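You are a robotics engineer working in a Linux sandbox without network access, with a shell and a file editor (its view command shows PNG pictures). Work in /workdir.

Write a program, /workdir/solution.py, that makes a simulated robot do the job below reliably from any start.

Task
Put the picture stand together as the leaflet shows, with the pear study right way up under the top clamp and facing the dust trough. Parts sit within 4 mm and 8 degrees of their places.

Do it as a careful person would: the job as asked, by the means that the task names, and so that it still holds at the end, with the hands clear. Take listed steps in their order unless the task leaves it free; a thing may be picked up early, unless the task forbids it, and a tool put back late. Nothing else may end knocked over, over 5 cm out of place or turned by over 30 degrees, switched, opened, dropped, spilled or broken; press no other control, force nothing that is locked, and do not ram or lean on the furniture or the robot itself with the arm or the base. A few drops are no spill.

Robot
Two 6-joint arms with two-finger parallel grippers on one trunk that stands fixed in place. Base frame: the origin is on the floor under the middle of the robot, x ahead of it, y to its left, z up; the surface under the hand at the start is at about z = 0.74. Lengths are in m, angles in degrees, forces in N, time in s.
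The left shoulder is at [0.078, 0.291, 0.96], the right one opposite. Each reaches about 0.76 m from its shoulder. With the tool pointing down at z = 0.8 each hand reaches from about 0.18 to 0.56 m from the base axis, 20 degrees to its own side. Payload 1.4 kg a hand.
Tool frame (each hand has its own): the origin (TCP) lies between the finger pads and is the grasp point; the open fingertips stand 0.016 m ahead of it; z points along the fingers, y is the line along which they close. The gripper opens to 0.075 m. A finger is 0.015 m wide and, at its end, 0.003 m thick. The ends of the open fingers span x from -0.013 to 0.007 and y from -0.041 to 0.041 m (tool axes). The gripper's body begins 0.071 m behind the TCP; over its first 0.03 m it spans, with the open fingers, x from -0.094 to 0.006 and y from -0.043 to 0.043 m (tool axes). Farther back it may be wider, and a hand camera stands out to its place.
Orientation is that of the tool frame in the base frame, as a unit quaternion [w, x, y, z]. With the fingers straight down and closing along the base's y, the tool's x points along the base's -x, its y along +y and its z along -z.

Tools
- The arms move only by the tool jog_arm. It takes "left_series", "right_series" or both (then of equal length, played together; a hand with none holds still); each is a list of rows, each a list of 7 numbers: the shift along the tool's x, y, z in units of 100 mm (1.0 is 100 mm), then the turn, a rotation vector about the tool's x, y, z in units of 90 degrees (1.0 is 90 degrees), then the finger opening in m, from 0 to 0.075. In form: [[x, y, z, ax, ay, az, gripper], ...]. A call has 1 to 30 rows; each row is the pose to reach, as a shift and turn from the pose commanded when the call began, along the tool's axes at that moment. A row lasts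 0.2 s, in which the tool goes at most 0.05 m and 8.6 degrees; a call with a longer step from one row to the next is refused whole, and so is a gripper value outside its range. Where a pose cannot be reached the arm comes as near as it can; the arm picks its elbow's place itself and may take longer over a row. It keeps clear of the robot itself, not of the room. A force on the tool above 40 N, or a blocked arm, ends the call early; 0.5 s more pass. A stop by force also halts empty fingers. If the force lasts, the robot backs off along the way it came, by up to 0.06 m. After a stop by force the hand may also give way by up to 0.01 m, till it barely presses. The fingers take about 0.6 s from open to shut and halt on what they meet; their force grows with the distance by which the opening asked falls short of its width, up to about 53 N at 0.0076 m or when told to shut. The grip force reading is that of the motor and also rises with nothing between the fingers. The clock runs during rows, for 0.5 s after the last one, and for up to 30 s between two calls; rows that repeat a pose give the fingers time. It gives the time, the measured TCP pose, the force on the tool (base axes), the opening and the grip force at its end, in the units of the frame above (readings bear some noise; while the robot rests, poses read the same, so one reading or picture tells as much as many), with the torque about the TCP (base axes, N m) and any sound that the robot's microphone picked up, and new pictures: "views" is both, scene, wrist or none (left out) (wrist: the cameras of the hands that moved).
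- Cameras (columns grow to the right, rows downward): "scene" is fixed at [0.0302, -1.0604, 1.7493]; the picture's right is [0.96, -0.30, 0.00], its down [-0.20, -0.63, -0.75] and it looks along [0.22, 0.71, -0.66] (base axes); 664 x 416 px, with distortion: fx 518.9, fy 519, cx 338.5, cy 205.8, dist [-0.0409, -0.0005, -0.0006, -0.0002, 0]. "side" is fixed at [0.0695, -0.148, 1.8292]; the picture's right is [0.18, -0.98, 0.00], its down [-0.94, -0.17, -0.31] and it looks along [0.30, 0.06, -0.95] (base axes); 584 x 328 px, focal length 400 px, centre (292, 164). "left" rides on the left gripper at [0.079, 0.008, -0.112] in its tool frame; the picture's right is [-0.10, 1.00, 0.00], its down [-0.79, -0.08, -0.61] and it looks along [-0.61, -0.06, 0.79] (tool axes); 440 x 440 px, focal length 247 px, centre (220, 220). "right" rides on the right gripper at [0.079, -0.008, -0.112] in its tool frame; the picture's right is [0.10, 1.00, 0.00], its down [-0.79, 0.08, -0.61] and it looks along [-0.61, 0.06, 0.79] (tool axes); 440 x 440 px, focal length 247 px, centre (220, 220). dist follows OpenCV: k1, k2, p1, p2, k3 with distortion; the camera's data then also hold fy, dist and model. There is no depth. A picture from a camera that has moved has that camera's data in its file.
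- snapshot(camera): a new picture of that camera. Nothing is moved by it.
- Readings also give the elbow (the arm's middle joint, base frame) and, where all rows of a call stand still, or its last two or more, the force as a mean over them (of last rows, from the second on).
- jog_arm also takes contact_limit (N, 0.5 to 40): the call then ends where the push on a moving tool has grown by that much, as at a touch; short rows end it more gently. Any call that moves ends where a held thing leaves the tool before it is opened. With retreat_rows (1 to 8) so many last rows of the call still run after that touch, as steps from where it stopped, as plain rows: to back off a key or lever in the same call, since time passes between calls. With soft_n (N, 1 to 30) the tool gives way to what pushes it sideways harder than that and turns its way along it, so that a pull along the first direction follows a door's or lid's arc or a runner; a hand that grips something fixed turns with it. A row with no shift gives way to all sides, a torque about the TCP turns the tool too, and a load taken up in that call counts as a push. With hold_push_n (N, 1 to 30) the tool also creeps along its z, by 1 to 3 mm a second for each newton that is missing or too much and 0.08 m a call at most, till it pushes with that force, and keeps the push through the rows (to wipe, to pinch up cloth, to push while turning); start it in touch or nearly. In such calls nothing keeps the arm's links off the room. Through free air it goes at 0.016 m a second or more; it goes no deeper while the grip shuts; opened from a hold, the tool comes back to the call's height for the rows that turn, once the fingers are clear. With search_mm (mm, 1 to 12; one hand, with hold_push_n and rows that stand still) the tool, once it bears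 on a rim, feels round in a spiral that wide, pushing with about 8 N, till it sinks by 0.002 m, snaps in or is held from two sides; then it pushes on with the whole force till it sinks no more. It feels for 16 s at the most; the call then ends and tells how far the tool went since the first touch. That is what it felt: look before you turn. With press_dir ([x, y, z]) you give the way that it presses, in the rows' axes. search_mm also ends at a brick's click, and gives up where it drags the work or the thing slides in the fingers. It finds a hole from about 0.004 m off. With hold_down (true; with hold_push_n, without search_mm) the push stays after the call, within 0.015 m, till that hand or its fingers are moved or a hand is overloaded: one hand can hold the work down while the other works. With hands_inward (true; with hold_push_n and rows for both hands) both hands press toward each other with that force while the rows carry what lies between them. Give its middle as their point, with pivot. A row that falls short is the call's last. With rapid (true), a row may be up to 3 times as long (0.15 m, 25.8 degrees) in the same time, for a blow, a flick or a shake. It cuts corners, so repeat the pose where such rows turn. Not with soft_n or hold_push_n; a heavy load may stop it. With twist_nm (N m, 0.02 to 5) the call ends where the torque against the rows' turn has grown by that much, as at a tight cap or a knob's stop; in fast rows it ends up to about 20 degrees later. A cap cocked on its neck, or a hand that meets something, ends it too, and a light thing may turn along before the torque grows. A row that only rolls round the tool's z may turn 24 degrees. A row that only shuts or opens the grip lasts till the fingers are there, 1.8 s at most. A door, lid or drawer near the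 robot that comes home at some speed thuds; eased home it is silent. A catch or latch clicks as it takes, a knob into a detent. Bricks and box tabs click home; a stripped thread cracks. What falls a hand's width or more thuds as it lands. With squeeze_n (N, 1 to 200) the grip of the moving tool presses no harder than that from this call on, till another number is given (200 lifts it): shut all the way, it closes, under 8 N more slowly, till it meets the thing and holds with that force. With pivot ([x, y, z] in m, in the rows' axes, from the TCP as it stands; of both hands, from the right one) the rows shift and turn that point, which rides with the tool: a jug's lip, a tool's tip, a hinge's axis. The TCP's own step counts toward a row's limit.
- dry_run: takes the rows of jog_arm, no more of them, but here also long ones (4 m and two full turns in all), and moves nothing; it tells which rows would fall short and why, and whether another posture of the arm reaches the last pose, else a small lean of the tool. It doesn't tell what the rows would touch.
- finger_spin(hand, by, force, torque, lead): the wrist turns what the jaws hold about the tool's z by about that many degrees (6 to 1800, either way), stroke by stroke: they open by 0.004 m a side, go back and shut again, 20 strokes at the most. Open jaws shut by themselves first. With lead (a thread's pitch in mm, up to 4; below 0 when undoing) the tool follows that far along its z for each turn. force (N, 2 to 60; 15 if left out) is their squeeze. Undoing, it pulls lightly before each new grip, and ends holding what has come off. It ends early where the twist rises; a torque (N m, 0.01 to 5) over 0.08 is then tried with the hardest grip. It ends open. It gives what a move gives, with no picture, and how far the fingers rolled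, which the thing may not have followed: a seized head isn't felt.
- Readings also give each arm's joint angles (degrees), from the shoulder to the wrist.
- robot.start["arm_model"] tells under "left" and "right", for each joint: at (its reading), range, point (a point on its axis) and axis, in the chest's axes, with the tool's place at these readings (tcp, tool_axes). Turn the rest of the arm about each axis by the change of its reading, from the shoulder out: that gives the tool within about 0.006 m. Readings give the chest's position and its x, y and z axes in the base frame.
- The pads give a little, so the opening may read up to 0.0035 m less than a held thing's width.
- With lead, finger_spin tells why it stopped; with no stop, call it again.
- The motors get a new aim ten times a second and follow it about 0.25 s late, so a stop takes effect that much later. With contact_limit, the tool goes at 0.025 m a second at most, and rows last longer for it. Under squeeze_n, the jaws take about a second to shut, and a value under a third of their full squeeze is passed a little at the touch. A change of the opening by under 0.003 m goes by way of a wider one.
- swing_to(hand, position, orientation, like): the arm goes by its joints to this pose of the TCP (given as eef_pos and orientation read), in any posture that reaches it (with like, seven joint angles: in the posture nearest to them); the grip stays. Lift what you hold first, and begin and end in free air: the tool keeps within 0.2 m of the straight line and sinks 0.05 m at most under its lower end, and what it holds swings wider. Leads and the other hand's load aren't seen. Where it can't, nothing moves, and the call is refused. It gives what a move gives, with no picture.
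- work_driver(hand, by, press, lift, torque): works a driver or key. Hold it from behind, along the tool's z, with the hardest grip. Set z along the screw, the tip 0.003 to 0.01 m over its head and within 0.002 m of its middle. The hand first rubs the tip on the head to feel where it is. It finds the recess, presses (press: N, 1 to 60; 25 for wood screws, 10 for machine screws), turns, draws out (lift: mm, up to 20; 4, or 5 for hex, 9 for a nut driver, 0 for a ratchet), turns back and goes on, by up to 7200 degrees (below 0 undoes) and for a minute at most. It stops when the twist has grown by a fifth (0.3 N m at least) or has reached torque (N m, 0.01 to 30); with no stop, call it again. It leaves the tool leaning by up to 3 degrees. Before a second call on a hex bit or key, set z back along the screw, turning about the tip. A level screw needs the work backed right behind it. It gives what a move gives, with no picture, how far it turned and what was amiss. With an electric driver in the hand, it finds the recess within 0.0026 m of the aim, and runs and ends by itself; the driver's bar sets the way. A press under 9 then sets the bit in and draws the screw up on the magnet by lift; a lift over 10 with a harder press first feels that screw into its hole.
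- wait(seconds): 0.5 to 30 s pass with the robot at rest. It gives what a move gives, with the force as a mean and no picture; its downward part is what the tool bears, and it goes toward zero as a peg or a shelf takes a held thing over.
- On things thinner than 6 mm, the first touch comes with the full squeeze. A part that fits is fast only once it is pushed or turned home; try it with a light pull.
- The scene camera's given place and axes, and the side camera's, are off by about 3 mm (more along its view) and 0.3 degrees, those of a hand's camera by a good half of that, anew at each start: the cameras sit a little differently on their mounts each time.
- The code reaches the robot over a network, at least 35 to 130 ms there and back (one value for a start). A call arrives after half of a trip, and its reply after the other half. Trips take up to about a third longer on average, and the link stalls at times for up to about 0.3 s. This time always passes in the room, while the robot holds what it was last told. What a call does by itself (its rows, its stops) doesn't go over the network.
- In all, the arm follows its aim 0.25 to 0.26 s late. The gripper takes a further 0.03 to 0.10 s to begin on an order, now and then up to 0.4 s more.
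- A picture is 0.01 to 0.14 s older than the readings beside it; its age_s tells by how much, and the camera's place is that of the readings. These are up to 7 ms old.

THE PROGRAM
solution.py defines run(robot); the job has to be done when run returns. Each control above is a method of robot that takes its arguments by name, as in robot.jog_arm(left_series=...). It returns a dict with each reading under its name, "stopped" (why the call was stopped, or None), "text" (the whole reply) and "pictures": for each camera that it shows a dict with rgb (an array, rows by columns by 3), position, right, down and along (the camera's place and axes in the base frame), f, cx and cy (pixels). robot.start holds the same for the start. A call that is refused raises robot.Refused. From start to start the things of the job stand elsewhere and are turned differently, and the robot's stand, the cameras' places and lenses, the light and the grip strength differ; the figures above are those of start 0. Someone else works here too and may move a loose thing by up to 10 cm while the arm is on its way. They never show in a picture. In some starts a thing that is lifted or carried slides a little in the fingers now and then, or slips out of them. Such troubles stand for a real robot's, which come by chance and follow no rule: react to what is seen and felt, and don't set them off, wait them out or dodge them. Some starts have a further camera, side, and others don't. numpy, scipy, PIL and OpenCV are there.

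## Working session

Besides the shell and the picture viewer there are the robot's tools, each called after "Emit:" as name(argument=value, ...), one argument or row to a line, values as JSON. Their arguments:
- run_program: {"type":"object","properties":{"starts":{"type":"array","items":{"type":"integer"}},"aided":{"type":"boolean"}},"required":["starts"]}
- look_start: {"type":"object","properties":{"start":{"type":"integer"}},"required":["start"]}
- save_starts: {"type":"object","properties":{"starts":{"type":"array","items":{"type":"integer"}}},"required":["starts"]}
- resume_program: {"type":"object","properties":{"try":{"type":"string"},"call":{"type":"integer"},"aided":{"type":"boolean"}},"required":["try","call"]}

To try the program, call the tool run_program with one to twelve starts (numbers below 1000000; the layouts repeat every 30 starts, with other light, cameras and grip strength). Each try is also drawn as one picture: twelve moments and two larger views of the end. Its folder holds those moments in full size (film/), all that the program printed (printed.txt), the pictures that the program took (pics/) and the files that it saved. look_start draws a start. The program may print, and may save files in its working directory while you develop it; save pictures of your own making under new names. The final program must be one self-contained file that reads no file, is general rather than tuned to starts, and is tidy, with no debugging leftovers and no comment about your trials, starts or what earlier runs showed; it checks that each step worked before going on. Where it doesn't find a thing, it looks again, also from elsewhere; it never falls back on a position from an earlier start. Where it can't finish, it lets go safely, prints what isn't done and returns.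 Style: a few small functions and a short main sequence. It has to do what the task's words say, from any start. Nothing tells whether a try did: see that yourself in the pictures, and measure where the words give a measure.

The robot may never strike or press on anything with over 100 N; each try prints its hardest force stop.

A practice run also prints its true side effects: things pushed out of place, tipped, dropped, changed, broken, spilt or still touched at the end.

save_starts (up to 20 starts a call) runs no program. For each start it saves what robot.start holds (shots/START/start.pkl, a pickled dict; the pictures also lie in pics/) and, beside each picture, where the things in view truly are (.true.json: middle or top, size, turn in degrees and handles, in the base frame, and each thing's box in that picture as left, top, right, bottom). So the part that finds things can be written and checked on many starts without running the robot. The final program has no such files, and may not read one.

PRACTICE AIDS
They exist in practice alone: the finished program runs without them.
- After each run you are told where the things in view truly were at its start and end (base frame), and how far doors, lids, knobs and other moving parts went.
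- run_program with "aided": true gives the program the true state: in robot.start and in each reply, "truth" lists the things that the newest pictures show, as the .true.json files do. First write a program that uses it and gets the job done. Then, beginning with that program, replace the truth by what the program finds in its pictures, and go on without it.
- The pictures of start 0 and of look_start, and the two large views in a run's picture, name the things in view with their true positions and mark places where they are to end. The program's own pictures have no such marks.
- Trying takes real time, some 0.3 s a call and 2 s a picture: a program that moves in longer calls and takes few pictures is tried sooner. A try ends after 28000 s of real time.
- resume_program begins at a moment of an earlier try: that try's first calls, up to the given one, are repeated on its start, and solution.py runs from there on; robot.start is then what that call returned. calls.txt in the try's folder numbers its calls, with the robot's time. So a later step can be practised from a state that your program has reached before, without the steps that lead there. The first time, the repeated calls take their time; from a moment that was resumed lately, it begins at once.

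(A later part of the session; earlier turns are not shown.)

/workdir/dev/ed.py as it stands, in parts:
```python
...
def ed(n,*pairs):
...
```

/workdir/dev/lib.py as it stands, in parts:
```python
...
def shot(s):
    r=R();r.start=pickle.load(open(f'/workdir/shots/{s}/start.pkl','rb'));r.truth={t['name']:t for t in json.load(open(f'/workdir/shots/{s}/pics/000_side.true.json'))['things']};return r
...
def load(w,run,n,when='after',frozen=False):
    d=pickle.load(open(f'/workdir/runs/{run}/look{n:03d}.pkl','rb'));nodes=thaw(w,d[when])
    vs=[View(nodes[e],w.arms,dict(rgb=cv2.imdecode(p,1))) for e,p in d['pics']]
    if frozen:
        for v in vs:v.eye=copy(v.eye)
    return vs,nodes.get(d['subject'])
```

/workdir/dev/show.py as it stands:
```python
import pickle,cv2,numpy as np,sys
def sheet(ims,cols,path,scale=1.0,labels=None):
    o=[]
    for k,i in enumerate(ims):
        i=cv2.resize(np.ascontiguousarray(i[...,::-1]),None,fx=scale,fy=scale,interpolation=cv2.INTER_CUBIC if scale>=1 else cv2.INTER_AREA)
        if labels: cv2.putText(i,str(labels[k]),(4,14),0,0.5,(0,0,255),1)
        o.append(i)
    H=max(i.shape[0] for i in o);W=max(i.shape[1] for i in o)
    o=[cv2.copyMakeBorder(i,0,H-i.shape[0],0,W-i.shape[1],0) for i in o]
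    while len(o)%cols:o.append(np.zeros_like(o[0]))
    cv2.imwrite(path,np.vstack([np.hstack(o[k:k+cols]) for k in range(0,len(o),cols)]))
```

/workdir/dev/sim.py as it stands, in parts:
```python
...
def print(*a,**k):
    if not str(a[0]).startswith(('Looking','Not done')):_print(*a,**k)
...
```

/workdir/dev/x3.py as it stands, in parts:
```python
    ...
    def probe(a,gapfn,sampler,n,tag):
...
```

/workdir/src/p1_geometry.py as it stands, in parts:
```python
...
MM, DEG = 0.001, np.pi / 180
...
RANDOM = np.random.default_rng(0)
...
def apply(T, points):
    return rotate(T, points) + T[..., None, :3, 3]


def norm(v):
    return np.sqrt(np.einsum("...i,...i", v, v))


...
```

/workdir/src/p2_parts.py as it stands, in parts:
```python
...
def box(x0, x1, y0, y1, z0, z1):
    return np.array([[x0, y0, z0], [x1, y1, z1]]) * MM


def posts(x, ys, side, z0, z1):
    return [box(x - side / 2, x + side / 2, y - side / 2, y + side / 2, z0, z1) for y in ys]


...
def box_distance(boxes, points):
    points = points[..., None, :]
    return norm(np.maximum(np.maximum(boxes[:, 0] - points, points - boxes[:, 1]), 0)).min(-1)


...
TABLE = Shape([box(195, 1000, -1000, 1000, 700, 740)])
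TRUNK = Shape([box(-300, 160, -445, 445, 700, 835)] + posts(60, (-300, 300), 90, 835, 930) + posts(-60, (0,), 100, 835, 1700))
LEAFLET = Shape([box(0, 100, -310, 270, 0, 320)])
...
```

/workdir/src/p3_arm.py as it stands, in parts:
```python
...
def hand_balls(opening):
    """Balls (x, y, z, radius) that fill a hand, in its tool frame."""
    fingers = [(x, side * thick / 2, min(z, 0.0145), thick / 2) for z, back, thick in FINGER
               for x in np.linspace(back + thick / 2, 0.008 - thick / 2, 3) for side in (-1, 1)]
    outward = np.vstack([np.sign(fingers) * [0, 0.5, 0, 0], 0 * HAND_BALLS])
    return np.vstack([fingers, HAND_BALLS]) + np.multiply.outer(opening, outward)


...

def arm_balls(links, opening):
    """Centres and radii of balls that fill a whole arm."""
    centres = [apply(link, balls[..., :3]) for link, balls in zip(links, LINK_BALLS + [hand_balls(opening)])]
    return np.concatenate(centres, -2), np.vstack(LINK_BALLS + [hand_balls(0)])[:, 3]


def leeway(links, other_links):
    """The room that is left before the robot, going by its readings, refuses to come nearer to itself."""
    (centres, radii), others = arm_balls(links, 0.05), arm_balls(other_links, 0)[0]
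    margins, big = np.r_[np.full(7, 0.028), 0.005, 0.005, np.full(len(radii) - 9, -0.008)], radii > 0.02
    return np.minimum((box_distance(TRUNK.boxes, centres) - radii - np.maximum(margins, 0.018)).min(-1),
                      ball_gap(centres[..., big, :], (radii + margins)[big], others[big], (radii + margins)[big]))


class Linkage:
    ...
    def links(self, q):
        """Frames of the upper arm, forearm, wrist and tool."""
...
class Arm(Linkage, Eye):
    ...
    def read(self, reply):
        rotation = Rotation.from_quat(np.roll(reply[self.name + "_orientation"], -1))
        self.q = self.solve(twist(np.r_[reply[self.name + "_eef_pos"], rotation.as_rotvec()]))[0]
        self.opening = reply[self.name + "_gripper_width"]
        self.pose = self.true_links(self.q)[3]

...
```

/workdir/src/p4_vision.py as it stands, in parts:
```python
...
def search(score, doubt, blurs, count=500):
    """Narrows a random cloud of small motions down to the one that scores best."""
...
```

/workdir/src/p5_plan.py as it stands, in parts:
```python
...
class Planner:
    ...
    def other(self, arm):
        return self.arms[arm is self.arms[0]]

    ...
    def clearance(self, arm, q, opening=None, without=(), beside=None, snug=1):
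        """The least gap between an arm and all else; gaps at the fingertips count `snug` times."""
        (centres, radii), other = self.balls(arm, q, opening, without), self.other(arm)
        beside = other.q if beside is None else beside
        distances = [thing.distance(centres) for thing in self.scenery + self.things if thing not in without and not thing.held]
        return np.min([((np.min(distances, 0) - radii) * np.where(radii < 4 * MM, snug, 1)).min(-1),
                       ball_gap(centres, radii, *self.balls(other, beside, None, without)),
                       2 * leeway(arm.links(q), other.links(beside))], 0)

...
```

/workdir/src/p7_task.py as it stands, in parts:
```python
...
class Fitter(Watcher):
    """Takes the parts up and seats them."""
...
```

```bash
cd /workdir; cat src/p6* src/p7*
```

```text
# ---------------------------------------------------------------- finding things

FAINT, SEEN, SURE = 0.35, 0.43, 0.5  # shares of a thing's edges that the pictures bear out
AT_REST = spread(0.3, 0.5)
NEAR = [spread(1, 1), spread(2.5, 1.5)]
IN_HAND = [spread((slip, 1, slip), (0.3, slip, 0.3)) for slip in (1.5, 3, 3, 7, 7)]


class Watcher(Planner):
    """Keeps the poses of hands and things up to date with the cameras."""

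    def __init__(self, robot):
        super().__init__(robot)
        self.robot, self.scene = robot, Eye("scene", robot.start["pictures"]["scene"])

    def travel(self, arm, q):
        if np.abs(q - arm.q).max() > 1.5:
            arm.follow(self.route(arm, q))

    def park(self):
        """Takes the empty hands out of the way; one may have to wait for the other."""
        empty = [arm for arm in self.arms if arm.grip]
        with suppress(Trouble):
            self.travel(empty[0], PARKED)
        for arm in empty[::-1]:
            self.travel(arm, PARKED)

    def photograph(self, eyes):
        reply = self.robot.wait(seconds=0.5)
        for arm in self.arms:
            arm.read(reply)
        return [View(eye, self.arms, self.robot.snapshot(camera=eye.name)["pictures"][eye.name]) for eye in eyes]

    def orient(self, view, unsure=None):
        """Finds a camera's pose from the things at rest; ignores them if they do not show clearly."""
        eye, things, start = view.eye, self.things, view.eye.pose
        landmarks, results = [thing for thing in things if not thing.held and unsure not in thing.chain()], []
        while len(results) < 4 and not any(share > 0.68 for share, _ in results):
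            align_eye(view, things, landmarks)
            refine([view], things, {eye: (start, eye.pose_doubt())}, landmarks)
            results.append((support([view], things, landmarks), eye.pose))
            eye.pose = start
        share, eye.pose = max(results, key=first)
        log("orient", eye.name, np.round([r[0] for r in results], 2), untwist(inv(start) @ eye.pose) / spread(1, 1))  # DEV
        if share < SURE:
            eye.pose, view.ignored = start, landmarks

    def look(self, eyes, subject=None, slacks=NEAR):
        """Takes pictures and fits the hands' poses to them, and a subject's within one of its slacks."""
        views, things = self.photograph(eyes), self.things
        priors = {eye: (eye.pose, eye.pose_doubt()) for eye in eyes}
        for view in views:
            self.orient(view, subject)
        for thing in things[1:]:
            priors[thing] = self.seat(thing, thing.pose) if self.seated(thing) else thing.pose, np.diag(AT_REST ** 2)
        if subject:
            guess = subject.pose
            fits = [(*match(views, things, subject, guess, slack), slack) for slack in slacks]
            *_, pose, slack = max(fits, key=lambda fit: fit[0] - 2 * fit[3][0] / MM)
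            log("match", [(int(f[0]), round(float(f[1]), 2)) for f in fits])  # DEV
            subject.put(pose, subject.parent)
            priors[subject] = guess, np.diag(slack ** 2)
        places = {part: part.local for part in self.parts if part is not subject and not self.seated(part)}
        for node, doubt in refine(views, things, priors).items():
            if node in self.arms:
                node.learn(node.q, node.pose, doubt)
            elif node in places:
                node.local = places[node]
        for view in views:
            view.eye = copy(view.eye)
        keep(self, views, subject)  # DEV
        return views

    def spot_board(self):
        """Tries to find the board, and all that has its place on it, in the scene camera."""
        self.board.put(np.eye(4))
        tops = [(apply(thing.pose, thing.shape.points[top]), thing.shape.along[top])
                for thing in (self.board, self.foot) for top in [thing.shape.outward[:, 2] > 0]]
        poses = twist(RANDOM.uniform([0.3, -0.45, BOARD_TOP, 0, 0, -0.4], [0.6, 0.3, BOARD_TOP, 0, 0, 0.4], (60000, 6)))
        views, slack, results = self.photograph([self.scene]), spread((10, 10, 0.01), (0.001, 0.001, 2)), []
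        guesses = distinct(likeliest(views[0], poses, *map(np.vstack, zip(*tops))), 5)
        for _ in range(12):
            self.board.put(guesses.pop() if guesses else max(results, key=first)[1] @ twist(RANDOM.normal(0, slack)))
            for _ in range(3):
                refine(views, self.things, {self.board: (self.board.pose, np.diag(slack ** 2))})
            results.append((support(views, self.things, self.things), self.board.pose))
        share, self.board.local = max(results, key=first)
        log("board", np.round([r[0] for r in results], 2), untwist(self.board.pose) / spread(1, 1))  # DEV
        return share > 0.6

    def survey(self):
        for posture in (PARKED, AHEAD) * 2:
            if self.spot_board():
                return self.find()
            for arm in self.arms:
                arm.follow(np.linspace(arm.q, posture, 20))
        raise Trouble("the work board is not to be seen")

    def overview(self):
        """Pictures of the whole work place: two from each free hand and one from the scene camera."""
        patch, views = np.array(list(product(np.linspace(-0.2, 0.1, 6), np.linspace(-0.18, 0.18, 7), [0.03]))), []
        for arm in (arm for arm in self.arms if arm.grip):
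            self.park()
            arm.set_grip(WIDE_OPEN)
            for y in (0.15, 0.3):
                self.travel(arm, self.vantage(arm, [apply(self.board.pose, patch - arm.sign * y * Y)], steepness=0.7))
                views += self.look([arm])
        return views + self.look([self.scene])

    def identify(self, views, doubted, any_way_up):
        """Places the one of the doubted things that fits the pictures best, if any does, and gives it."""
        known = [thing for thing in self.things if set(doubted).isdisjoint(thing.chain())]
        options = [(thing, rest @ shift(-thing.shape.bounds.mean(0)))
                   for thing in doubted for rest in thing.shape.rests[:None if any_way_up else 1]]
        if not options:
            return None
        edges = stray_edges(views, known + self.scenery)
        fits = [match_lying(views, known, thing, rest, spot)
                for thing, rest in options for spot in sightings(edges, rotate(rest, thing.shape.corners))]
        for option in options * 3:
            fits.append(match_lying(views, known, *option, max(fits, key=first)[-1]))
        for roll in (0, -25, 25, 0):
            fits.append(match_lying(views, known, *max(fits, key=first)[2:], roll))
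        score, share, thing, rest, spot = max(fits, key=first)
        log("identify", thing.name, [(f[2].name[-5:], int(f[0]), round(float(f[1]), 2)) for f in [max(fits, key=first)] + [f for f in sorted(fits, key=first)[::-1] if f[2] is not thing or apart(f[4], spot)[0] > .01 or 10 < apart(f[4] @ f[3], spot @ rest)[1] < 190 - 20 * (thing.shape is TROUGH)][:1]], untwist(spot @ rest) / spread(1, 1))  # DEV
        if score < 50 or share < 0.58 or spot[0, 3] < SPOTS[0, 0, 0]:
            return None
        thing.put(spot @ rest, self.board)
        return thing

    def find(self, any_way_up=False):
        """Looks the work place over until the places of the foot and of all parts are known."""
        loose = [self.foot] + [part for part in self.parts if part.parent in (None, self.board) and not part.racked]
        for attempt in range(3):
            views = self.overview()
            shares = {thing: 0 if thing.local is None else presence(views, self.things, [thing]) for thing in loose}
            log("presence", [(t.name[-6:], round(float(s), 2)) for t, s in shares.items() if s])  # DEV
            doubted = [thing for thing in shares if shares[thing] < SURE]
            while found := self.identify(views, doubted, any_way_up or attempt):
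                doubted.remove(found)
            keep(self, views)  # DEV
            missing = [thing for thing in doubted if shares[thing] < FAINT]
            if not missing:
                return
        raise Trouble(f"the {missing[0].name} is not to be seen")
# ---------------------------------------------------------------- putting together

class Fitter(Watcher):
    """Takes the parts up and seats them."""

    def move(self, arm, pose):
        self.travel(arm, arm.reach(pose)[0])

    def watch(self, arm, groups, *poses):
        """Brings the other hand to where it sees groups of points while this one goes through poses."""
        sweep = np.vstack([np.linspace(arm.q, arm.reach(pose)[0], 3) for pose in poses])
        self.travel(self.other(arm), self.vantage(self.other(arm), groups, sweep))

    def confirm(self, views, subjects, least=FAINT):
        log("presence", subjects[0].name, round(presence(views, self.things, subjects), 2))  # DEV
        if presence(views, self.things, subjects) < least:
            raise Trouble(f"the {subjects[0].name} is not where it should be")

    def grasp(self, arm, part, grasp):
        """Closes a hand that stands before a part on it."""
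        arm.settle(part.pose @ grasp @ CLEAR, 3 * MM)
        arm.settle(part.pose @ grasp, 2 * MM)
        log("grasp error", untwist(inv(part.pose @ grasp) @ arm.pose) / spread(1, 1))  # DEV
        if apart(arm.pose, part.pose @ grasp)[0] > 8 * MM:
            raise Trouble(f"something keeps the fingers off the {part.name}")
        arm.set_grip(0)
        log("closed", arm.opening, untwist(inv(part.pose @ grasp) @ arm.pose) / spread(1, 1))  # DEV
        if not part.gripped(arm, grasp):
            raise Trouble(f"the fingers missed the {part.name}")
        part.put(part.pose, arm)
        part.grasp = grasp
        self.square(part)
        arm.load = part.weight * Z, apply(part.local, part.shape.bounds).mean(0)
        arm.relax()

    @staticmethod
    def square(part):
        """Takes a held part to lie flat between the pads, if it is still there."""
        if not part.gripped(part.parent, part.grasp):
            raise Trouble(f"the {part.name} has left the fingers")
        part.local = twist(untwist(part.local @ part.grasp) * [1, 0, 1, 0, 1, 0]) @ inv(part.grasp)

    def check_hold(self, part, and_stand=False):
        self.square(part)
        views = self.look(self.arms, part, IN_HAND)
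        log("in hand", untwist(part.local @ part.grasp) / spread(1, 1), part.parent.opening)  # DEV
        if part.shape in (LEDGE, CLAMP):
            self.check_facing(views, part)
        self.confirm(views, [part])
        if and_stand:
            self.confirm(views, self.stand)

    def check_facing(self, views, part):
        """Lying, a bar looks much the same either way round; lifted, it shows its lip or groove."""
        pose, about = part.pose, turn(Z, 180)
        kept, turned = (match(views, self.things, part, guess, IN_HAND[1])[0] for guess in (pose, pose @ about))
        log("facing", int(kept - turned))  # DEV
        if turned > kept + 15:
            part.grasp = about @ part.grasp
            raise Trouble(f"the {part.name} is the other way round")
        part.put(pose, part.parent)

    def let_go(self, arm):
        arm.relax()
        arm.grip, arm.load = min(arm.opening + FINGER_ROOM, WIDE_OPEN), NO_LOAD
        arm.relax()
        arm.glide(arm.pose @ STAND_OFF)

    def pick(self, part):
        arm, grasp = self.plan_pick(part)
        self.park()
        arm.set_grip(part.width(grasp) + FINGER_ROOM)
        self.move(arm, part.pose @ grasp @ STAND_OFF)
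        self.watch(arm, [edge_points([part])], part.pose @ grasp, part.lifted() @ grasp)
        self.confirm(self.look(self.arms, part), [part], SEEN)
        part.source = part.pose
        self.grasp(arm, part, grasp)
        if not self.entered(part):
            arm.glide(part.lifted() @ inv(part.local), 0.008)
            self.check_hold(part)

    def hand_over(self, part):
        giver, taker = part.parent, self.other(part.parent)
        meeting, grasp = self.plan_handover(part)
        self.move(giver, meeting @ inv(part.local))
        taker.set_grip(part.width(grasp) + FINGER_ROOM)
        self.watch(giver, [edge_points([part])], giver.pose)
        self.check_hold(part)
        self.move(taker, part.pose @ grasp @ STAND_OFF)
        self.look([taker])
        self.grasp(taker, part, grasp)
        self.let_go(giver)

    def misfit(self, part):
        """Where the part's tips are, as seen from where they first meet the stand."""
        return apply(part.pose, part.tips) - apply(slide(Z, part.depth) @ self.seat(part, part.pose), part.tips)

    def over_seat(self, part):
        return norm(self.misfit(part)[:, :2]).max() < 0.02

    def entered(self, part):
        aside, sunk = norm(self.misfit(part)[:, :2]), -self.misfit(part)[:, 2]
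        return aside.max() < 0.01 and sunk.mean() > min(0.45 * part.depth, 5 * MM) and sunk.min() > 0.4 * sunk.mean()

    def lean(self, part):
        """How far the tops of the uprights are off their places, if the part goes over them."""
        tops = [(upright.pose - self.seat(upright, upright.pose)) @ np.r_[UPRIGHT.bounds[1] * Z, 1] for upright in self.parts[:2]]
        return np.mean(tops, 0)[:3] * (X + Y) * (part.shape in (LEDGE, CLAMP))

    def tools(self, part, offsets, slants=0):
        """Tool poses that hold a part's tips at offsets from where they meet the stand, more or less aslant."""
        return self.seat(part, part.pose) @ shift(part.depth * Z + offsets) @ part.aslant(slants) @ inv(part.local)

    def line_up(self, part, release):
        """Brings a part over its seat, and the other hand to where it can watch."""
        self.move(part.parent, slide(Z, part.depth + 3 * HOVER) @ self.seat(part, release) @ part.aslant() @ inv(part.local))
        openings = np.vstack([edge_points(self.stand, tip) for tip in apply(part.pose, part.tips)])
        self.watch(part.parent, [edge_points([part]), openings], release @ inv(part.local))
        self.check_hold(part, and_stand=True)

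    def feel_in(self, part):
        """Sets a part down aslant beside its place, wags it across till it drops in, and rights it."""
        arm, aside = part.parent, -3 * MM * np.array([1, bool(part.slant[0]), 0])
        arm.settle(self.tools(part, aside + HOVER * Z, 1), points=apply(part.local, part.tips))
        log("before look", self.misfit(part).ravel() / MM)  # DEV
        self.check_hold(part, and_stand=True)
        middle = self.lean(part)
        log("after look", self.misfit(part).ravel() / MM, "lean", middle / MM)  # DEV
        arm.settle(self.tools(part, middle + aside + 5 * MM * Z, 1), points=apply(part.local, part.tips))
        arm.glide(self.tools(part, middle + aside - MM * Z, 1), 2 * MM)
        log("touch", self.misfit(part).ravel() / MM)  # DEV
        t = np.linspace(0, 1, 25)[:, None]
        self.rub(part, middle + aside * (1 - 2 * t) + 3 * MM * Y * np.sin(6 * np.pi * t) - MM * Z, 1)
        log("swept", self.misfit(part).ravel() / MM)  # DEV
        t, sunk = t[::2], max(-self.misfit(part)[:, 2].mean(), MM)
        depths = np.minimum(sunk + t * min(2 * sunk, 0.01), part.depth)
        self.rub(part, middle - aside * (1 - t) + MM * Y * np.sin(4 * np.pi * t) - depths * Z, 1 - t[:, 0])
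        log("righted", self.misfit(part).ravel() / MM)  # DEV

    def rub(self, part, offsets, slants=0, press=2):
        """Moves a part's tips through offsets, pressing them down (N) and pushing them along."""
        push = press * (rotate(part.pose, 0.5 * unit(np.gradient(offsets, axis=0) * (X + Y))) - Z)
        path = part.parent.reach(self.tools(part, offsets, slants))[0]
        part.parent.follow(path, push, apply(part.local, part.tips).mean(0))

    def enter(self, part):
        for _ in range(4):
            self.feel_in(part)
            self.check_hold(part)
            log("seen", self.misfit(part).ravel() / MM, untwist(inv(self.seat(part, part.pose)) @ part.pose)[3:] / DEG)  # DEV
            if self.entered(part):
                return
            part.parent.glide(slide(Z, 0.015) @ part.parent.pose, 5 * MM)
        raise Trouble(f"the {part.name} does not go in")

    def lower(self, part, short):
        """Lowers a part that has entered, in stages, easing off where it binds."""
        arm, bottom = part.parent, short - part.depth
        for _ in range(3 + int(-bottom / 0.025)):
            height = max(self.misfit(part)[:, 2].mean() - 0.025, bottom)
            arm.glide(self.tools(part, height * Z), 4 * MM, push=-Z * (height == -part.depth), at=apply(part.local, part.tips).mean(0))
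            log("down", self.misfit(part).ravel() / MM, "wanted", round(height / MM))  # DEV
            if self.misfit(part)[:, 2].max() > height + 7 * MM:
                arm.relax()
                self.square(part)
                self.look(self.arms, part, IN_HAND)
            elif height == bottom:
                return

    def place(self, part, release):
        arm, short = part.parent, round((release - self.seat(part, release))[2, 3], 3)
        if not self.entered(part):
            self.line_up(part, release)
            self.enter(part)
        self.lower(part, short)
        part.put(self.seat(part, release), self.foot)
        self.let_go(arm)
        self.check_seat(arm, part)

    def check_seat(self, arm, part):
        """Looks whether a part that has left a hand is in its seat, is stuck above it or has gone."""
        self.watch(arm, [edge_points([part])], arm.pose)
        views = self.look(self.arms, part, [AT_REST])
        seat, seated = self.seat(part, part.pose), support(views, self.things, [part])
        guesses = slide(Z, np.arange(0, part.depth + 4 * MM, 4 * MM)) @ seat
        _, share, pose = max((match(views, self.things, part, guess, NEAR[1]) for guess in guesses), key=first)
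        log("seated", round(seated, 2), round(share, 2), untwist(inv(seat) @ pose) / spread(1, 1), "foot", untwist(self.foot.local) / spread(1, 1))  # DEV
        part.put(seat if seated > 0.8 * share else pose, self.foot)
        if max(seated, share) < SURE:
            part.put(part.source, self.board)
            self.find(any_way_up=True)

    def step(self, part):
        """Does what comes next for a part."""
        if not part.held:
            return self.pick(part)
        costs, releases = self.placing_costs(part.parent, part, inv(part.local)[None])
        log("placing cost", costs.min())  # DEV
        if not self.entered(part):
            self.travel(self.other(part.parent), PARKED)
            if costs.min() > 3 * HANDOVER_COST:
                return self.hand_over(part)
        self.place(part, releases[costs.argmin()])

    def recover(self, part):
        """Gets the hands clear after a trouble and looks for everything anew; a held part stays held."""
        holder = part.parent if part.held else None
        fallen = part.held and not part.gripped(holder, part.grasp)
        for arm in self.arms:
            with suppress(Trouble):
                if fallen or arm is not holder:
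                    self.let_go(arm)
                elif self.over_seat(part):
                    arm.glide(slide(Z, 2 * HOVER) @ arm.pose, 4 * MM)
        if fallen and self.over_seat(part):
            part.put(self.seat(part, part.pose), self.foot)
            self.check_seat(holder, part)
        elif fallen:
            part.put(part.source, self.board)
        self.find(any_way_up=fallen)

    def fit(self, part):
        for _ in range(14):
            try:
                self.step(part)
            except Trouble as trouble:
                print(f"Looking again: {trouble}.")
                log("TROUBLE", trouble)  # DEV
                with suppress(Trouble):
                    self.recover(part)
            if self.seated(part):
                return
        raise Trouble(f"the {part.name} could not be seated")

    def set_down(self, part):
        """Lays a held part down, where there is room, as flat as the hand can."""
        arm = part.parent
        poses = random_poses([0.3, -0.6, 0], [0.5, 0.6, 0], 20000)
        heights = rotate(poses, part.shape.corners)[..., 2]
        poses = (slide(Z, BOARD_TOP + 3 * MM - heights.min(1)) @ poses)[np.argsort(np.ptp(heights, axis=1))]
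        q, margin = arm.reach(poses @ inv(part.local))
        for tool in poses[margin > 15][self.clearance(arm, q[margin > 15], WIDE_OPEN) > 2 * MM][:1] @ inv(part.local):
            self.move(arm, slide(Z, LIFT) @ tool)
            arm.glide(tool, 5 * MM)
            part.put(part.pose, self.board)
            self.let_go(arm)

    def finish(self):
        """Frees the hands, takes them away and tells what is not done."""
        for part in self.parts:
            if not self.seated(part):
                print(f"Not done: the {part.name} is not in its place.")
            if part.held:
                with suppress(Trouble):
                    self.set_down(part)
        with suppress(Trouble):
            self.park()


def run(robot):
    fitter = Fitter(robot)
    try:
        fitter.survey()
        for part in fitter.parts:
            fitter.fit(part)
    except (Trouble, robot.Refused) as trouble:
        print(f"Giving up: {trouble}.")
    fitter.finish()
```

```bash
cd /workdir; cat dev/t29.py | head -60; cat dev/sim.py | head -120; tail -40 solution.py
```

```text
exec(open('/workdir/dev/lib.py').read())
import re
w=Fitter(shot(8));A={a.name:a for a in w.arms}
print([a.base for a in w.arms])
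D=pickle.load(open('/workdir/runs/021_start8/probe.pkl','rb'))
names=np.array(['up']*3+['fore']*4+['wrist']*2+['fing']*36+['rail']*9+['body']*3+['stalk']*3+['cam']);G=['up','fore','wrist','body','rail','fing','cam']
for tag,n,P,g,oq,oaim,oo,text in D:
    a=A[n];o=w.other(a);m=re.search(r'row (\d+): ([^;]*)',text);c,r=a.balls(P,g)
    if not m or 'meet' not in m[2]:continue
    k=int(m[1])-1
    if 'body' in m[2]:
        d=box_distance(ROOM.boxes[1:],c[k])-r
        if d.min()>.009:print(n[0],k,{x:round(d[names==x].min()/MM) for x in G},(c[k][d.argmin()]/MM).round(),P[k].round())
    else:
        oc,orr=o.balls(oq,oo);d=norm(c[k,:,None]-oc)-r[:,None]-orr
        if d.min()>.0:print(n[0],k,sorted((round(d[names==x][:,names==y].min()/MM),x+'-'+y) for x in G for y in G)[:6],P[k].round())
"""planning-only simulation: sim.py SEED starts..."""
exec(open('/workdir/dev/lib.py').read())
ERR=[]
for run in sorted(glob.glob('/workdir/runs/0[12][089]_*')):
    f=sorted(glob.glob(run+'/state*.pkl'),key=lambda f:int(f.split('state')[1][:-4]))
    if len(f)>6:
        st=pickle.load(open(f[6],'rb'))[1];ERR+=[st[n][0]['errors'] for n in('left','right')]
out=[]
def log(*a):
    if a[0]=='plan_pick':out.append('P%.1f%s'%min((o[0],o[1][0]) for o in a[2]))
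    elif a[0]=='plan_handover':out.append('H%.1f'%a[2])
    elif a[0]=='placing cost' and a[1]<99:out.append('C%.1f'%a[1])
    elif a[0]=='route':out.append('R%.2f'%a[2])
    elif a[0]=='TROUBLE':out.append('!!'+str(a[1]))
    if V:print(*a)
V=os.environ.get('V')
def follow(self,path,push=0,at=0):
    path=np.array(path);o=W.other(self)
    l=leeway(self.links(path),o.links(o.q)).min();m=np.minimum(path-self.limits[0],self.limits[1]-path).min()
    if l<-.002:out.append('lee%d'%(l/MM))
    if m<2:out.append('lim%.1f'%m)
    self.q=path[-1]
    if np.ndim(push)==2 and len(path)>20:self.q=self.reach(slide(Z,-.003)@self.true_links(self.q)[3])[0]
    self.pose=self.true_links(self.q)[3]
    if self.grip:self.opening=self.grip
Arm.follow=follow
def set_grip(self,g):
    self.grip=g;self.opening=g or float(CUR.width(inv(CUR.pose)@self.pose))
Arm.set_grip=set_grip
Fitter.look=Fitter.confirm=Fitter.check_facing=lambda *a,**k:[]
Fitter.find=lambda s,**k:s.overview()
Fitter.check_seat=lambda s,a,p:s.watch(a,[edge_points([p])],a.pose)
_print=print
def print(*a,**k):
    if not str(a[0]).startswith(('Looking','Not done')):_print(*a,**k)
def setup(s,seed):
    global W
    rng=np.random.default_rng([s,seed]);r=shot(s%30);W=Fitter(r);T=r.truth
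    W.board.put(shift(np.r_[T['picture stand work board']['centre'][:2],.75]))
    for k,n in((2,'grooved ledge'),(3,'dust trough'),(5,'top clamp')):
        p=W.parts[k];p.put(dropped(p.shape,shift(np.array(T[n]['centre']))@turn(Z,T[n]['yaw']+90),W.things[:2]),W.board)
    for a in W.arms:
        a.errors=ERR[rng.integers(len(ERR))].copy();a.errors[[0,4]]*=rng.choice([-1,1],(2,6));a.q=PARKED;a.pose=a.true_links(a.q)[3]
if __name__=='__main__':
  for s in map(int,sys.argv[2:]):
    setup(s,int(sys.argv[1]));t=time.time();out.clear()
    for k,CUR in enumerate(W.parts):
        if str(k) in os.environ.get('P','012345'):
            out.append('|')
            try:W.fit(CUR)
            except Trouble as e:out.append('FAIL');W.finish()
        CUR.put(W.seat(CUR,CUR.pose),W.foot)
    print(s,'%ds'%(time.time()-t),' '.join(out)[:260],flush=True)
    except Trouble as e:
        log("TROUBLE in recover", e); raise
Fitter.recover = recover

_survey = Watcher.survey
def survey(self):
    if not RESUME:
        return _survey(self)
    STATE["calls"], state = pickle.loads(RESUME[0])
    thaw(self, state)
Watcher.survey = survey

_run = run
def run(robot):
    try:
        _run(Logged(robot))
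    except Exception:
        log(traceback.format_exc()[-1500:]); print('CRASH', traceback.format_exc()[-120:])
    log("end rss", __import__("resource").getrusage(0).ru_maxrss // 1000, "cpu", time.process_time() - STATE["cpu0"], "real", time.time() - STATE["t0"])
    pickle.dump(STATE.get("moves"), open("moves.pkl", "wb"))
def _run(robot):
    f=Fitter(robot);out=[]
    for a in f.arms: a.follow(np.linspace(a.q,PARKED,20))
    for a in f.arms:
      a.follow(np.linspace(a.q,[30,-10,100,70,90,0],25))
      for g in (.068,.02):
        a.set_grip(g)
        T=random_poses([.3,-.3,.76],[.3,.3,.80],6000);T=T[T[:,2,2]<-.45]
        S=slide(X,-np.arange(-40,60)*2.5*MM)[None]@T[:,None];B=hand_balls(.068)
        k=((box_distance(TRUNK.boxes[:1],apply(S,B[:-4,:3]))-B[:-4,3]).min(-1)<.03).argmax(1);n=0
        for s,i in zip(S,k):
            q,m=a.reach(s[i:i+22])
            if len(q)<22 or m.min()<2:continue
            c,r=arm_balls(a.links(q[-6]),g);d=box_distance(TRUNK.boxes,c)-r
            if d[:9].min()<.03 or d[-1]<.01:continue
            P=np.vstack([np.linspace(a.q,q[0],9)[1:],q]);rows=np.c_[untwist(inv(a.aim)@a.links(P)[3])/spread(100,90),np.full(30,a.grip)]
            out.append((a.name,P,g,robot.robot.dry_run(**{a.name+'_series':rows.tolist()})['text']));n+=1
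            if n==(70 if g>.05 else 25):break
      a.follow(np.linspace(a.q,PARKED,25))
    pickle.dump(out,open('probe.pkl','wb'))
```

```bash
cd /workdir; cat > dev/t40.py <<'E'
exec(open('/workdir/dev/lib.py').read())
import re,collections
w=Fitter(shot(8));A={a.name:a for a in w.arms}
D=pickle.load(open('/workdir/runs/023_start8/probe.pkl','rb'))
names=np.array(['up']*3+['fore']*4+['wrist']*2+['fing']*36+['rail']*9+['body']*3+['stalk']*3+['cam']);G=['up','fore','wrist','body','rail','fing','cam']
print(len(D),collections.Counter((re.search(r'row (\d+): ([^;]*)',t) or [0,0,'none'])[2][:50] for *_,t in D))
rows=[]
for n,P,g,text in D:
    a=A[n];m=re.search(r'row (\d+): ([^;]*)',text)
    if not m:k=30
    else:k=int(m[1])-1
    rows.append((n,g,k,m[2][:20] if m else ''))
for g in (.068,.02):print(g,sorted(collections.Counter(r[2] for r in rows if r[1]==g).items()))
print(D[0][3])
E
./py dev/t40.py
```

```text
190 Counter({"the arm would meet the robot's body": 176, 'none': 14})
0.068 [(7, 2), (9, 1), (14, 1), (15, 6), (16, 5), (17, 19), (18, 32), (19, 18), (20, 6), (21, 17), (22, 12), (23, 8), (24, 5), (25, 1), (26, 1), (28, 1), (30, 5)]
0.02 [(8, 1), (9, 1), (18, 1), (20, 2), (21, 6), (22, 12), (23, 4), (24, 6), (25, 2), (26, 3), (28, 1), (29, 2), (30, 9)]
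left hand would fall short: row 18, 19, 20, 21, 22, 23, 24, 25, 26, 27, 28, 29, 30 (row 18: the arm would meet the robot's body; short by 0.004 m and 0.0 degrees; no clear posture reaches the last pose from here)
```

```bash
cd /workdir; cat >> dev/t40.py <<'E'
for g0 in (.068,.02):
  L=[]
  for (n,P,g,text),(_,_,k,_) in zip(D,rows):
    if g!=g0 or k<8:continue
    a=A[n];c,r=arm_balls(a.links(P[min(k,29)]),g);d=box_distance(TRUNK.boxes,c)-r
    j=9+d[9:].argmin()
    L.append((round(d[j]/MM),k==30,names[j],j-9,(c[j]/MM).round(),round(d[:9].min()/MM)))
  L.sort(key=lambda l:l[0])
  print(g0);print(' '.join('%d%s:%s%d'%(l[0],'ok'*l[1],l[2][0],l[3]) for l in L))
print(np.round(hand_balls(.068)[:36]/MM)[[0,1,2,4,6,12,18,24,30,31,34]])
E
./py dev/t40.py | tail -n +5
```

```text
0.068
-11:f35 -10:r42 -8:f34 -7:r44 -7:f31 -6ok:f22 -6:r36 -6:r44 -5:r42 -4ok:f17 -4:f23 -4ok:f22 -4:r42 -4ok:f16 -4:f16 -4ok:f14 -4:f16 -4:f16 -4:f16 -3:r44 -2:f11 -2:f4 -2:f3 -2:f11 -2:f4 -2:f4 -2:f11 -2:f10 -2:f11 -2:f10 -2:f2 -2:f11 -2:f11 -2:f8 -2:f3 -2:f11 -2:f10 -2:f1 -2:f11 -2:f11 -2:f5 -2:f4 -2:f10 -2:f11 -2:f2 -1:r42 -1:f5 -1:f5 -1:r42 -1:f4 -1:f4 -1:f5 0:f5 0:f30 1:f31 1:f5 1:f4 1:f5 1:f28 1:r44 1:f0 1:f31 2:f30 2:f23 2:f34 2:f34 2:f0 2:f35 2:f29 2:f35 3:f29 3:f34 3:f30 3:f0 3:f34 3:f34 3:f35 3:f28 3:f31 3:f28 4:f30 4:f34 4:r44 4:f5 4:f31 4:f34 4:f28 4:f25 4:f34 4:r44 4:f35 4:f35 4:f31 5:f30 5:f30 5:f30 5:f32 5:f30 5:f24 5:r42 5:f31 5:f28 5:f34 5:f25 6:f34 6:f29 6:f32 6:f30 6:f28 6:f35 6:f35 6:f1 7:f30 7:r42 7:f18 7:f29 7:f35 8:f30 8:f30 8:f29 8:f29 8:f31 8:r44 8:f33 10:f30 10:f1 11:f30 11:c51 12:b46 12:f30 13:f30 13:f24 14:f24 14:f24 15:f25 16:f24 19:f30 20:c51
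0.02
-9:r42 -8:r44 -8:r44 -7:r42 -7:r42 -7:r44 -6:r42 -5:r44 -4:r44 -4ok:f16 -4:r44 -4ok:f17 -4:r44 -2:f5 -2ok:f1 -2:f2 -2:f11 -2ok:f0 -2:r36 -2:f5 -2ok:f0 -2ok:f1 -2ok:f8 -2:f4 -2:r44 -2ok:f10 -2:f10 -2:f5 -1ok:f4 0:f5 1:r42 4:r42 4:f30 5:f30 5:f29 5:f28 5:f30 6:f31 8:f29 10:r36 10:b46 11:b46 12:c51 12:f31 14:c51 15:c51 17:f31 18:f31 20:f31 22:f31
[[ -4. -36.  14.   2.]
 [ -4.  36.  14.   2.]
 [  2. -36.  14.   2.]
 [  6. -36.  14.   2.]
 [-10. -37.   4.   2.]
 [-20. -38.  -8.   4.]
 [-29. -40. -24.   6.]
 [-42. -44. -40.  10.]
 [-80. -46. -60.  12.]
 [-80.  46. -60.  12.]
 [ -4. -46. -60.  12.]]
```

```bash
cd /workdir; cat > dev/t41.py <<'E'
exec(open('/workdir/dev/lib.py').read())
import re
from scipy.optimize import least_squares
w=Fitter(shot(8));A={a.name:a for a in w.arms}
D=pickle.load(open('/workdir/runs/023_start8/probe.pkl','rb'))
T=[];OK=[];Gs=[]
for n,P,g,text in D:
    a=A[n];m=re.search(r'row (\d+): ([^;]*)',text);k=int(m[1])-1 if m else 30
    if k<9:continue
    T.append(a.links(P[29] if k==30 else (P[k]+P[k-1])/2)[3]);OK.append(k==30);Gs.append(g)
T=np.array(T);OK=np.array(OK);Gs=np.array(Gs)
def sd(p,b):
    d=np.stack([p[...,0]-b[0],np.maximum(p[...,2]-b[1],b[2]-p[...,2])],-1)
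    return norm(np.maximum(d,0))+np.minimum(d.max(-1),0)
def gap(v):
    S=v[3:].reshape(-1,5);c=np.repeat(S[None,:,:3],len(T),0);c[...,1]+=S[:,4]*10*(Gs[:,None]-.068)
    c=np.concatenate([c,c*[1,-1,1]],1)
    return (sd(apply(T,c),v[:3])-np.tile(S[:,3],2))
def res(v,v0):
    g=gap(v).min(1);return np.r_[np.where(OK,np.minimum(g,0),g),(v-v0)*.03]/MM
best=[]
for it in range(25):
    v0=np.r_[.16,.835,.74,np.array([(-.08,.046,-.06,.02,.02),(-.042,.044,-.04,.02,.02),(-.004,.046,-.06,.017,.02),(-.044,0,-.145,.048,0),(.087,0,-.123,.04,0),(0,.036,0,.005,.05)]).ravel()]
    r=least_squares(res,v0+RANDOM.normal(0,.006,len(v0)),args=(v0,),loss='soft_l1',f_scale=2,max_nfev=60);best.append((r.cost,r.x))
best.sort(key=first)
for c,v in best[:3]:
    g=gap(v);print(c,(v[:3]/MM).round(),(v[3:].reshape(-1,5)/MM).round().tolist(),np.bincount(g.argmin(1)%6),np.percentile(g.min(1)[~OK]/MM,[0,5,25,50,75,95,100]).round(1))
E
./py dev/t41.py
```

```text
184.19016739180643 [148. 853. 797.] [[-86.0, 51.0, -66.0, 23.0, 35.0], [-75.0, 50.0, -56.0, 26.0, 53.0], [2.0, 55.0, -57.0, 19.0, 43.0], [-46.0, -0.0, -163.0, 42.0, 1.0], [91.0, -7.0, -140.0, 39.0, -12.0], [-5.0, 29.0, 6.0, 28.0, 51.0]] [51 21 50  7 10 48] [-4.2 -2.2 -0.9 -0.   1.   2.8  6.8]
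184.7447430533894 [148. 853. 796.] [[-86.0, 51.0, -66.0, 22.0, 35.0], [-75.0, 49.0, -56.0, 26.0, 53.0], [3.0, 56.0, -58.0, 18.0, 42.0], [-46.0, -0.0, -162.0, 42.0, 1.0], [89.0, -7.0, -143.0, 42.0, -16.0], [-5.0, 28.0, 6.0, 27.0, 66.0]] [51 21 50  7 10 48] [-4.4 -2.3 -0.9 -0.   1.   2.9  7.2]
185.61923734141095 [146. 852. 798.] [[-86.0, 51.0, -66.0, 25.0, 35.0], [-76.0, 51.0, -55.0, 27.0, 53.0], [4.0, 57.0, -59.0, 18.0, 41.0], [-47.0, 0.0, -163.0, 44.0, 1.0], [93.0, -7.0, -141.0, 41.0, -14.0], [-5.0, 28.0, 5.0, 30.0, 66.0]] [51 21 49  7 10 49] [-4.5 -2.5 -0.9 -0.1  1.   3.   7.4]
```

```bash
cd /workdir; sed -n '1,/^def sd/p' dev/t41.py | head -n -1 > dev/t42.py; cat >> dev/t42.py <<'E'
def sd(p,b):
    d=np.stack([p[...,0]-b[0],np.maximum(p[...,2]-b[1],b[2]-p[...,2])],-1)
    return norm(np.maximum(d,0))+np.minimum(d.max(-1),0)
B=hand_balls(Gs);C=apply(T,B[...,:3])
def gap(v):return sd(C,v)-B[...,3]-v[3]
def res(v):
    g=gap(v).min(1);return np.where(OK,np.minimum(g,0),g)/MM
r=least_squares(res,[.148,.85,.8,.018],loss='soft_l1',f_scale=2);v=r.x;g=gap(v)
print(r.cost,v/MM,np.percentile(g.min(1)[~OK]/MM,[0,5,25,50,75,95,100]).round(1))
for j in np.unique(g.argmin(1)):
    s=(g.argmin(1)==j)&~OK
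    if s.any():print(j,s.sum(),(g.min(1)[s].min()/MM).round(),(g.min(1)[s].max()/MM).round(),end=' | ')
print()
names=np.array(['up']*3+['fore']*4+['wrist']*2+['fing']*36+['rail']*9+['body']*3+['stalk']*3+['cam']);G=['up','fore','wrist','body','rail','fing','cam']
for tag,n,P,g,oq,oaim,oo,text in pickle.load(open('/workdir/runs/021_start8/probe.pkl','rb')):
    a=A[n];m=re.search(r'row (\d+): ([^;]*)',text);c,r=arm_balls(a.links(P),g)
    if not m or 'body' not in m[2]:continue
    k=int(m[1])-1;d=np.minimum(box_distance(box(-300,v[0]/MM,-445,445,v[2]/MM,v[1]/MM)[None],c[k]),box_distance(TRUNK.boxes[1:],c[k]))-r-v[3]
    d0=box_distance(TRUNK.boxes,c[k])-r
    print('%s%d(%d)'%(names[d.argmin()],d.min()/MM,d0.min()/MM),end=' ')
E
./py dev/t42.py
```

```text
705.7364462421954 [163.75 849.18 797.77  -0.41] [-15.   -9.4  -2.4   0.1   1.9   5.4   8.8]
0 4 -1.0 3.0 | 4 2 -3.0 -2.0 | 5 6 -4.0 2.0 | 10 7 -3.0 2.0 | 11 7 -3.0 0.0 | 13 1 2.0 2.0 | 16 4 -0.0 2.0 | 17 7 -2.0 1.0 | 22 2 -1.0 -0.0 | 23 5 -3.0 -0.0 | 24 4 2.0 5.0 | 25 5 1.0 8.0 | 28 5 -2.0 4.0 | 29 7 0.0 5.0 | 30 16 0.0 6.0 | 31 9 -1.0 9.0 | 32 4 -1.0 3.0 | 33 1 3.0 3.0 | 34 11 -2.0 4.0 | 35 10 -2.0 3.0 | 36 7 -15.0 0.0 | 38 3 -4.0 -3.0 | 42 18 -13.0 3.0 | 44 17 -13.0 3.0 | 46 1 -1.0 -1.0 | 47 4 -3.0 -1.0 | 51 6 -3.0 6.0 | 
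fing2(10) cam-2(-3) cam0(13) cam-19(-16) fing0(12) cam-8(5) fing0(6) fing0(4) body-10(-9) fing0(3) fing1(2) rail1(8) fing4(14) fing-3(2) cam-14(-8) cam-14(-2) rail3(6) fing-3(-3) fing8(22) cam-5(-7) cam-16(-3) cam-17(-4) rail-8(-1) cam-4(-1) body-12(-3) cam-18(-14) fing-1(7) cam-5(9) fing1(10) cam-15(-12) fing-2(0) cam-18(-15) fing7(21) fing0(6) cam-18(-15) cam-9(4) rail-8(3) cam-6(-2) cam14(14) fing0(2) fing-3(-3) stalk-13(-17) fing-6(7) cam-18(-12) fing0(4) fing-1(-2) fore-2(6) fore2(15) fing-4(-1) cam-12(0) rail10(25) fing0(7) fing3(17) fore1(13) cam-3(10) body-15(-11) rail1(5) fore25(30) fing4(18) cam-12(-4) rail-5(-2) cam-13(-1) fing0(0) wrist-9(5) cam-21(-17) cam-5(0) cam-9(-6) fing-1(11) rail-2(1) cam-17(-7) body-11(0) fing0(13) cam-18(-15) fing0(5) cam-21(-8) cam77(77) fing50(50) cam-18(-15) cam13(13) cam-11(1) fing9(12) cam-15(-12) cam-18(-5) cam-5(-5) fore0(10) rail-5(-1) cam-17(-5) cam39(38) cam-11(2) body-5(-14) 
```

```bash
cd /workdir; cat dev/ed.py; cat dev/simall; cd dev; python3 - <<'E'
from ed import ed
ed(2,"box(-300, 160, -445, 445, 700, 835)] + posts(60, (-300, 300), 90, 835, 930) + posts(-60, (0,), 100, 835, 1700))","box(-300, 164, -445, 445, 795, 850)] + posts(60, (-300, 300), 90, 850, 930) + posts(-60, (0,), 100, 850, 1700))")
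ed(3,"def leeway(links, other_links):","def leeway(links, opening, other_links):","arm_balls(links, 0.05)","arm_balls(links, opening)","np.maximum(margins, 0.018)","np.maximum(margins, 0.007)")
ed(5,"""        beside = other.q if beside is None else beside
""","""        opening, beside = arm.opening if opening is None else opening, other.q if beside is None else beside
""","leeway(arm.links(q), other.links(beside))","leeway(arm.links(q), opening, other.links(beside))")
ed('/workdir/dev/sim.py',"leeway(self.links(path),o.links(o.q))","leeway(self.links(path),self.opening,o.links(o.q))")
E
cd ..; cat dev/lib.py | head -20
```

```text
import glob
def ed(n,*pairs):
    p=glob.glob(f'/workdir/src/p{n}*.py')[0] if isinstance(n,int) else n;s=open(p).read()
    for a,b in zip(pairs[::2],pairs[1::2]):
        if isinstance(a,tuple):
            i=s.index(a[0]);j=s.index(a[1],i) if a[1] else len(s);s=s[:i]+b+s[j:]
        else:
            assert s.count(a)==1,(s.count(a),a);s=s.replace(a,b)
    open(p,'w').write(s)
#!/bin/bash
cd /workdir; ./py dev/sim.py $1 $(seq 0 2 29) > /tmp/a 2>&1 & ./py dev/sim.py $1 $(seq 1 2 29) > /tmp/b 2>&1; wait; sort -n /tmp/a /tmp/b
import sys,pickle,json,glob,time,os;sys.path.insert(0,'/workdir/dev')
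from show import sheet
for f in sorted(glob.glob('/workdir/src/p*.py')):exec(compile(open(f).read(),f,'exec'))
np.set_printoptions(precision=2,suppress=True,linewidth=200)
class R: pass
def shot(s):
    r=R();r.start=pickle.load(open(f'/workdir/shots/{s}/start.pkl','rb'));r.truth={t['name']:t for t in json.load(open(f'/workdir/shots/{s}/pics/000_side.true.json'))['things']};return r
def log(*a):print(*a)
def overlay(view,things,scale=2,shown=None):
    im=cv2.resize(view.rgb.clip(0,255).astype(np.uint8),None,fx=scale,fy=scale,interpolation=cv2.INTER_CUBIC)
    for t in shown or things:
        P,_=view.outline(t,things)
        for u in view.eye.pixels(apply(inv(view.eye.camera),P)):
            cv2.circle(im,(((u+.5)*scale-.5)*16).round().astype(int).tolist(),12,(255,0,0) if t.held else (0,255,0),-1,cv2.LINE_AA,4)
    return im
def describe(g):
    return 'pad%s z%s x%s'%(((g@slide(Z,PAD))[:3,3]*1000).round().astype(int).tolist(),g[:3,2].round(2).tolist(),g[:3,0].round(2).tolist())
from copy import deepcopy
def thaw(w, state):
    nodes = {n.name: n for n in w.arms + [w.scene, w.board, w.foot] + w.parts}
```

```bash
cd /workdir; sed -i 's/-445, 445, 795, 850/-445, 445, 700, 850/' src/p2_parts.py; cat > dev/t43.py <<'E'
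exec(open('/workdir/dev/lib.py').read())
for s in range(30):
    T=shot(s).truth
    L=[(n[:7],np.round(T[n]['centre'][:2],3).tolist(),round(T[n]['yaw']+90)) for n in('grooved ledge','dust trough','top clamp') if T[n]['centre'][0]<.29]
    if L:print(s,L)
E
./py dev/t43.py; (for s in 1 2 3 4 5 6; do P=2 ./py dev/sim.py $s 8; done > /tmp/a &  for s in 1 2 3 4 5 6; do P=2 ./py dev/sim.py $s 21; done > /tmp/b; wait); cut -c1-110 /tmp/a /tmp/b
```

```text
0 [('grooved', [0.256, 0.179], 1)]
4 [('grooved', [0.276, 0.019], 20), ('dust tr', [0.276, -0.446], 173)]
5 [('grooved', [0.289, 0.16], 29)]
8 [('grooved', [0.239, 0.153], 3)]
9 [('grooved', [0.262, 0.063], 7)]
14 [('dust tr', [0.281, -0.268], -3)]
16 [('grooved', [0.258, -0.029], 8)]
18 [('grooved', [0.279, 0.025], 186)]
19 [('grooved', [0.285, 0.099], 177)]
21 [('grooved', [0.245, -0.102], 180)]
22 [('grooved', [0.251, 0.062], 173), ('dust tr', [0.27, -0.462], 188)]
24 [('grooved', [0.286, 0.136], 188)]
26 [('grooved', [0.267, 0.177], 162)]
8 19s | !!no hand can take the ledge lim-1.3 lim-1.4 lim0.1 lim0.1 !!no hand can take the ledge lim-1.3 lim0.1
8 8s | P17.7l H8.4 H5.3 C3.5
8 4s | P10.3r H5.1 C3.5
8 14s | !!no hand can take the ledge lim-1.3 lim-1.3 lim0.1 lim0.1 !!no hand can take the ledge lim-1.3 lim0.1
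8 18s | !!no hand can take the ledge lim-1.3 lim-1.2 lim0.1 lim0.2 !!no hand can take the ledge lim-1.3 lim0.1
8 4s | P10.6r H5.2 C3.5
21 20s | !!no hand can take the ledge lim-1.4 lim-1.2 lim0.1 lim0.2 !!no hand can take the ledge lim-1.4 lim0.
21 18s | !!no hand can take the ledge lim-1.3 lim-1.2 lim0.1 lim0.2 !!no hand can take the ledge lim-1.3 lim0.
21 18s | !!no hand can take the ledge lim-1.3 lim-1.3 lim0.1 lim0.1 !!no hand can take the ledge lim-1.3 lim0.
21 20s | !!no hand can take the ledge lim-1.3 lim-1.4 lim0.1 lim0.1 !!no hand can take the ledge lim-1.3 lim0.
21 19s | !!no hand can take the ledge lim-1.3 lim-1.3 lim0.1 lim0.1 !!no hand can take the ledge lim-1.3 lim0.
21 18s | !!no hand can take the ledge lim-1.2 lim-1.5 lim0.2 lim0.0 !!no hand can take the ledge lim-1.2 lim0.
```

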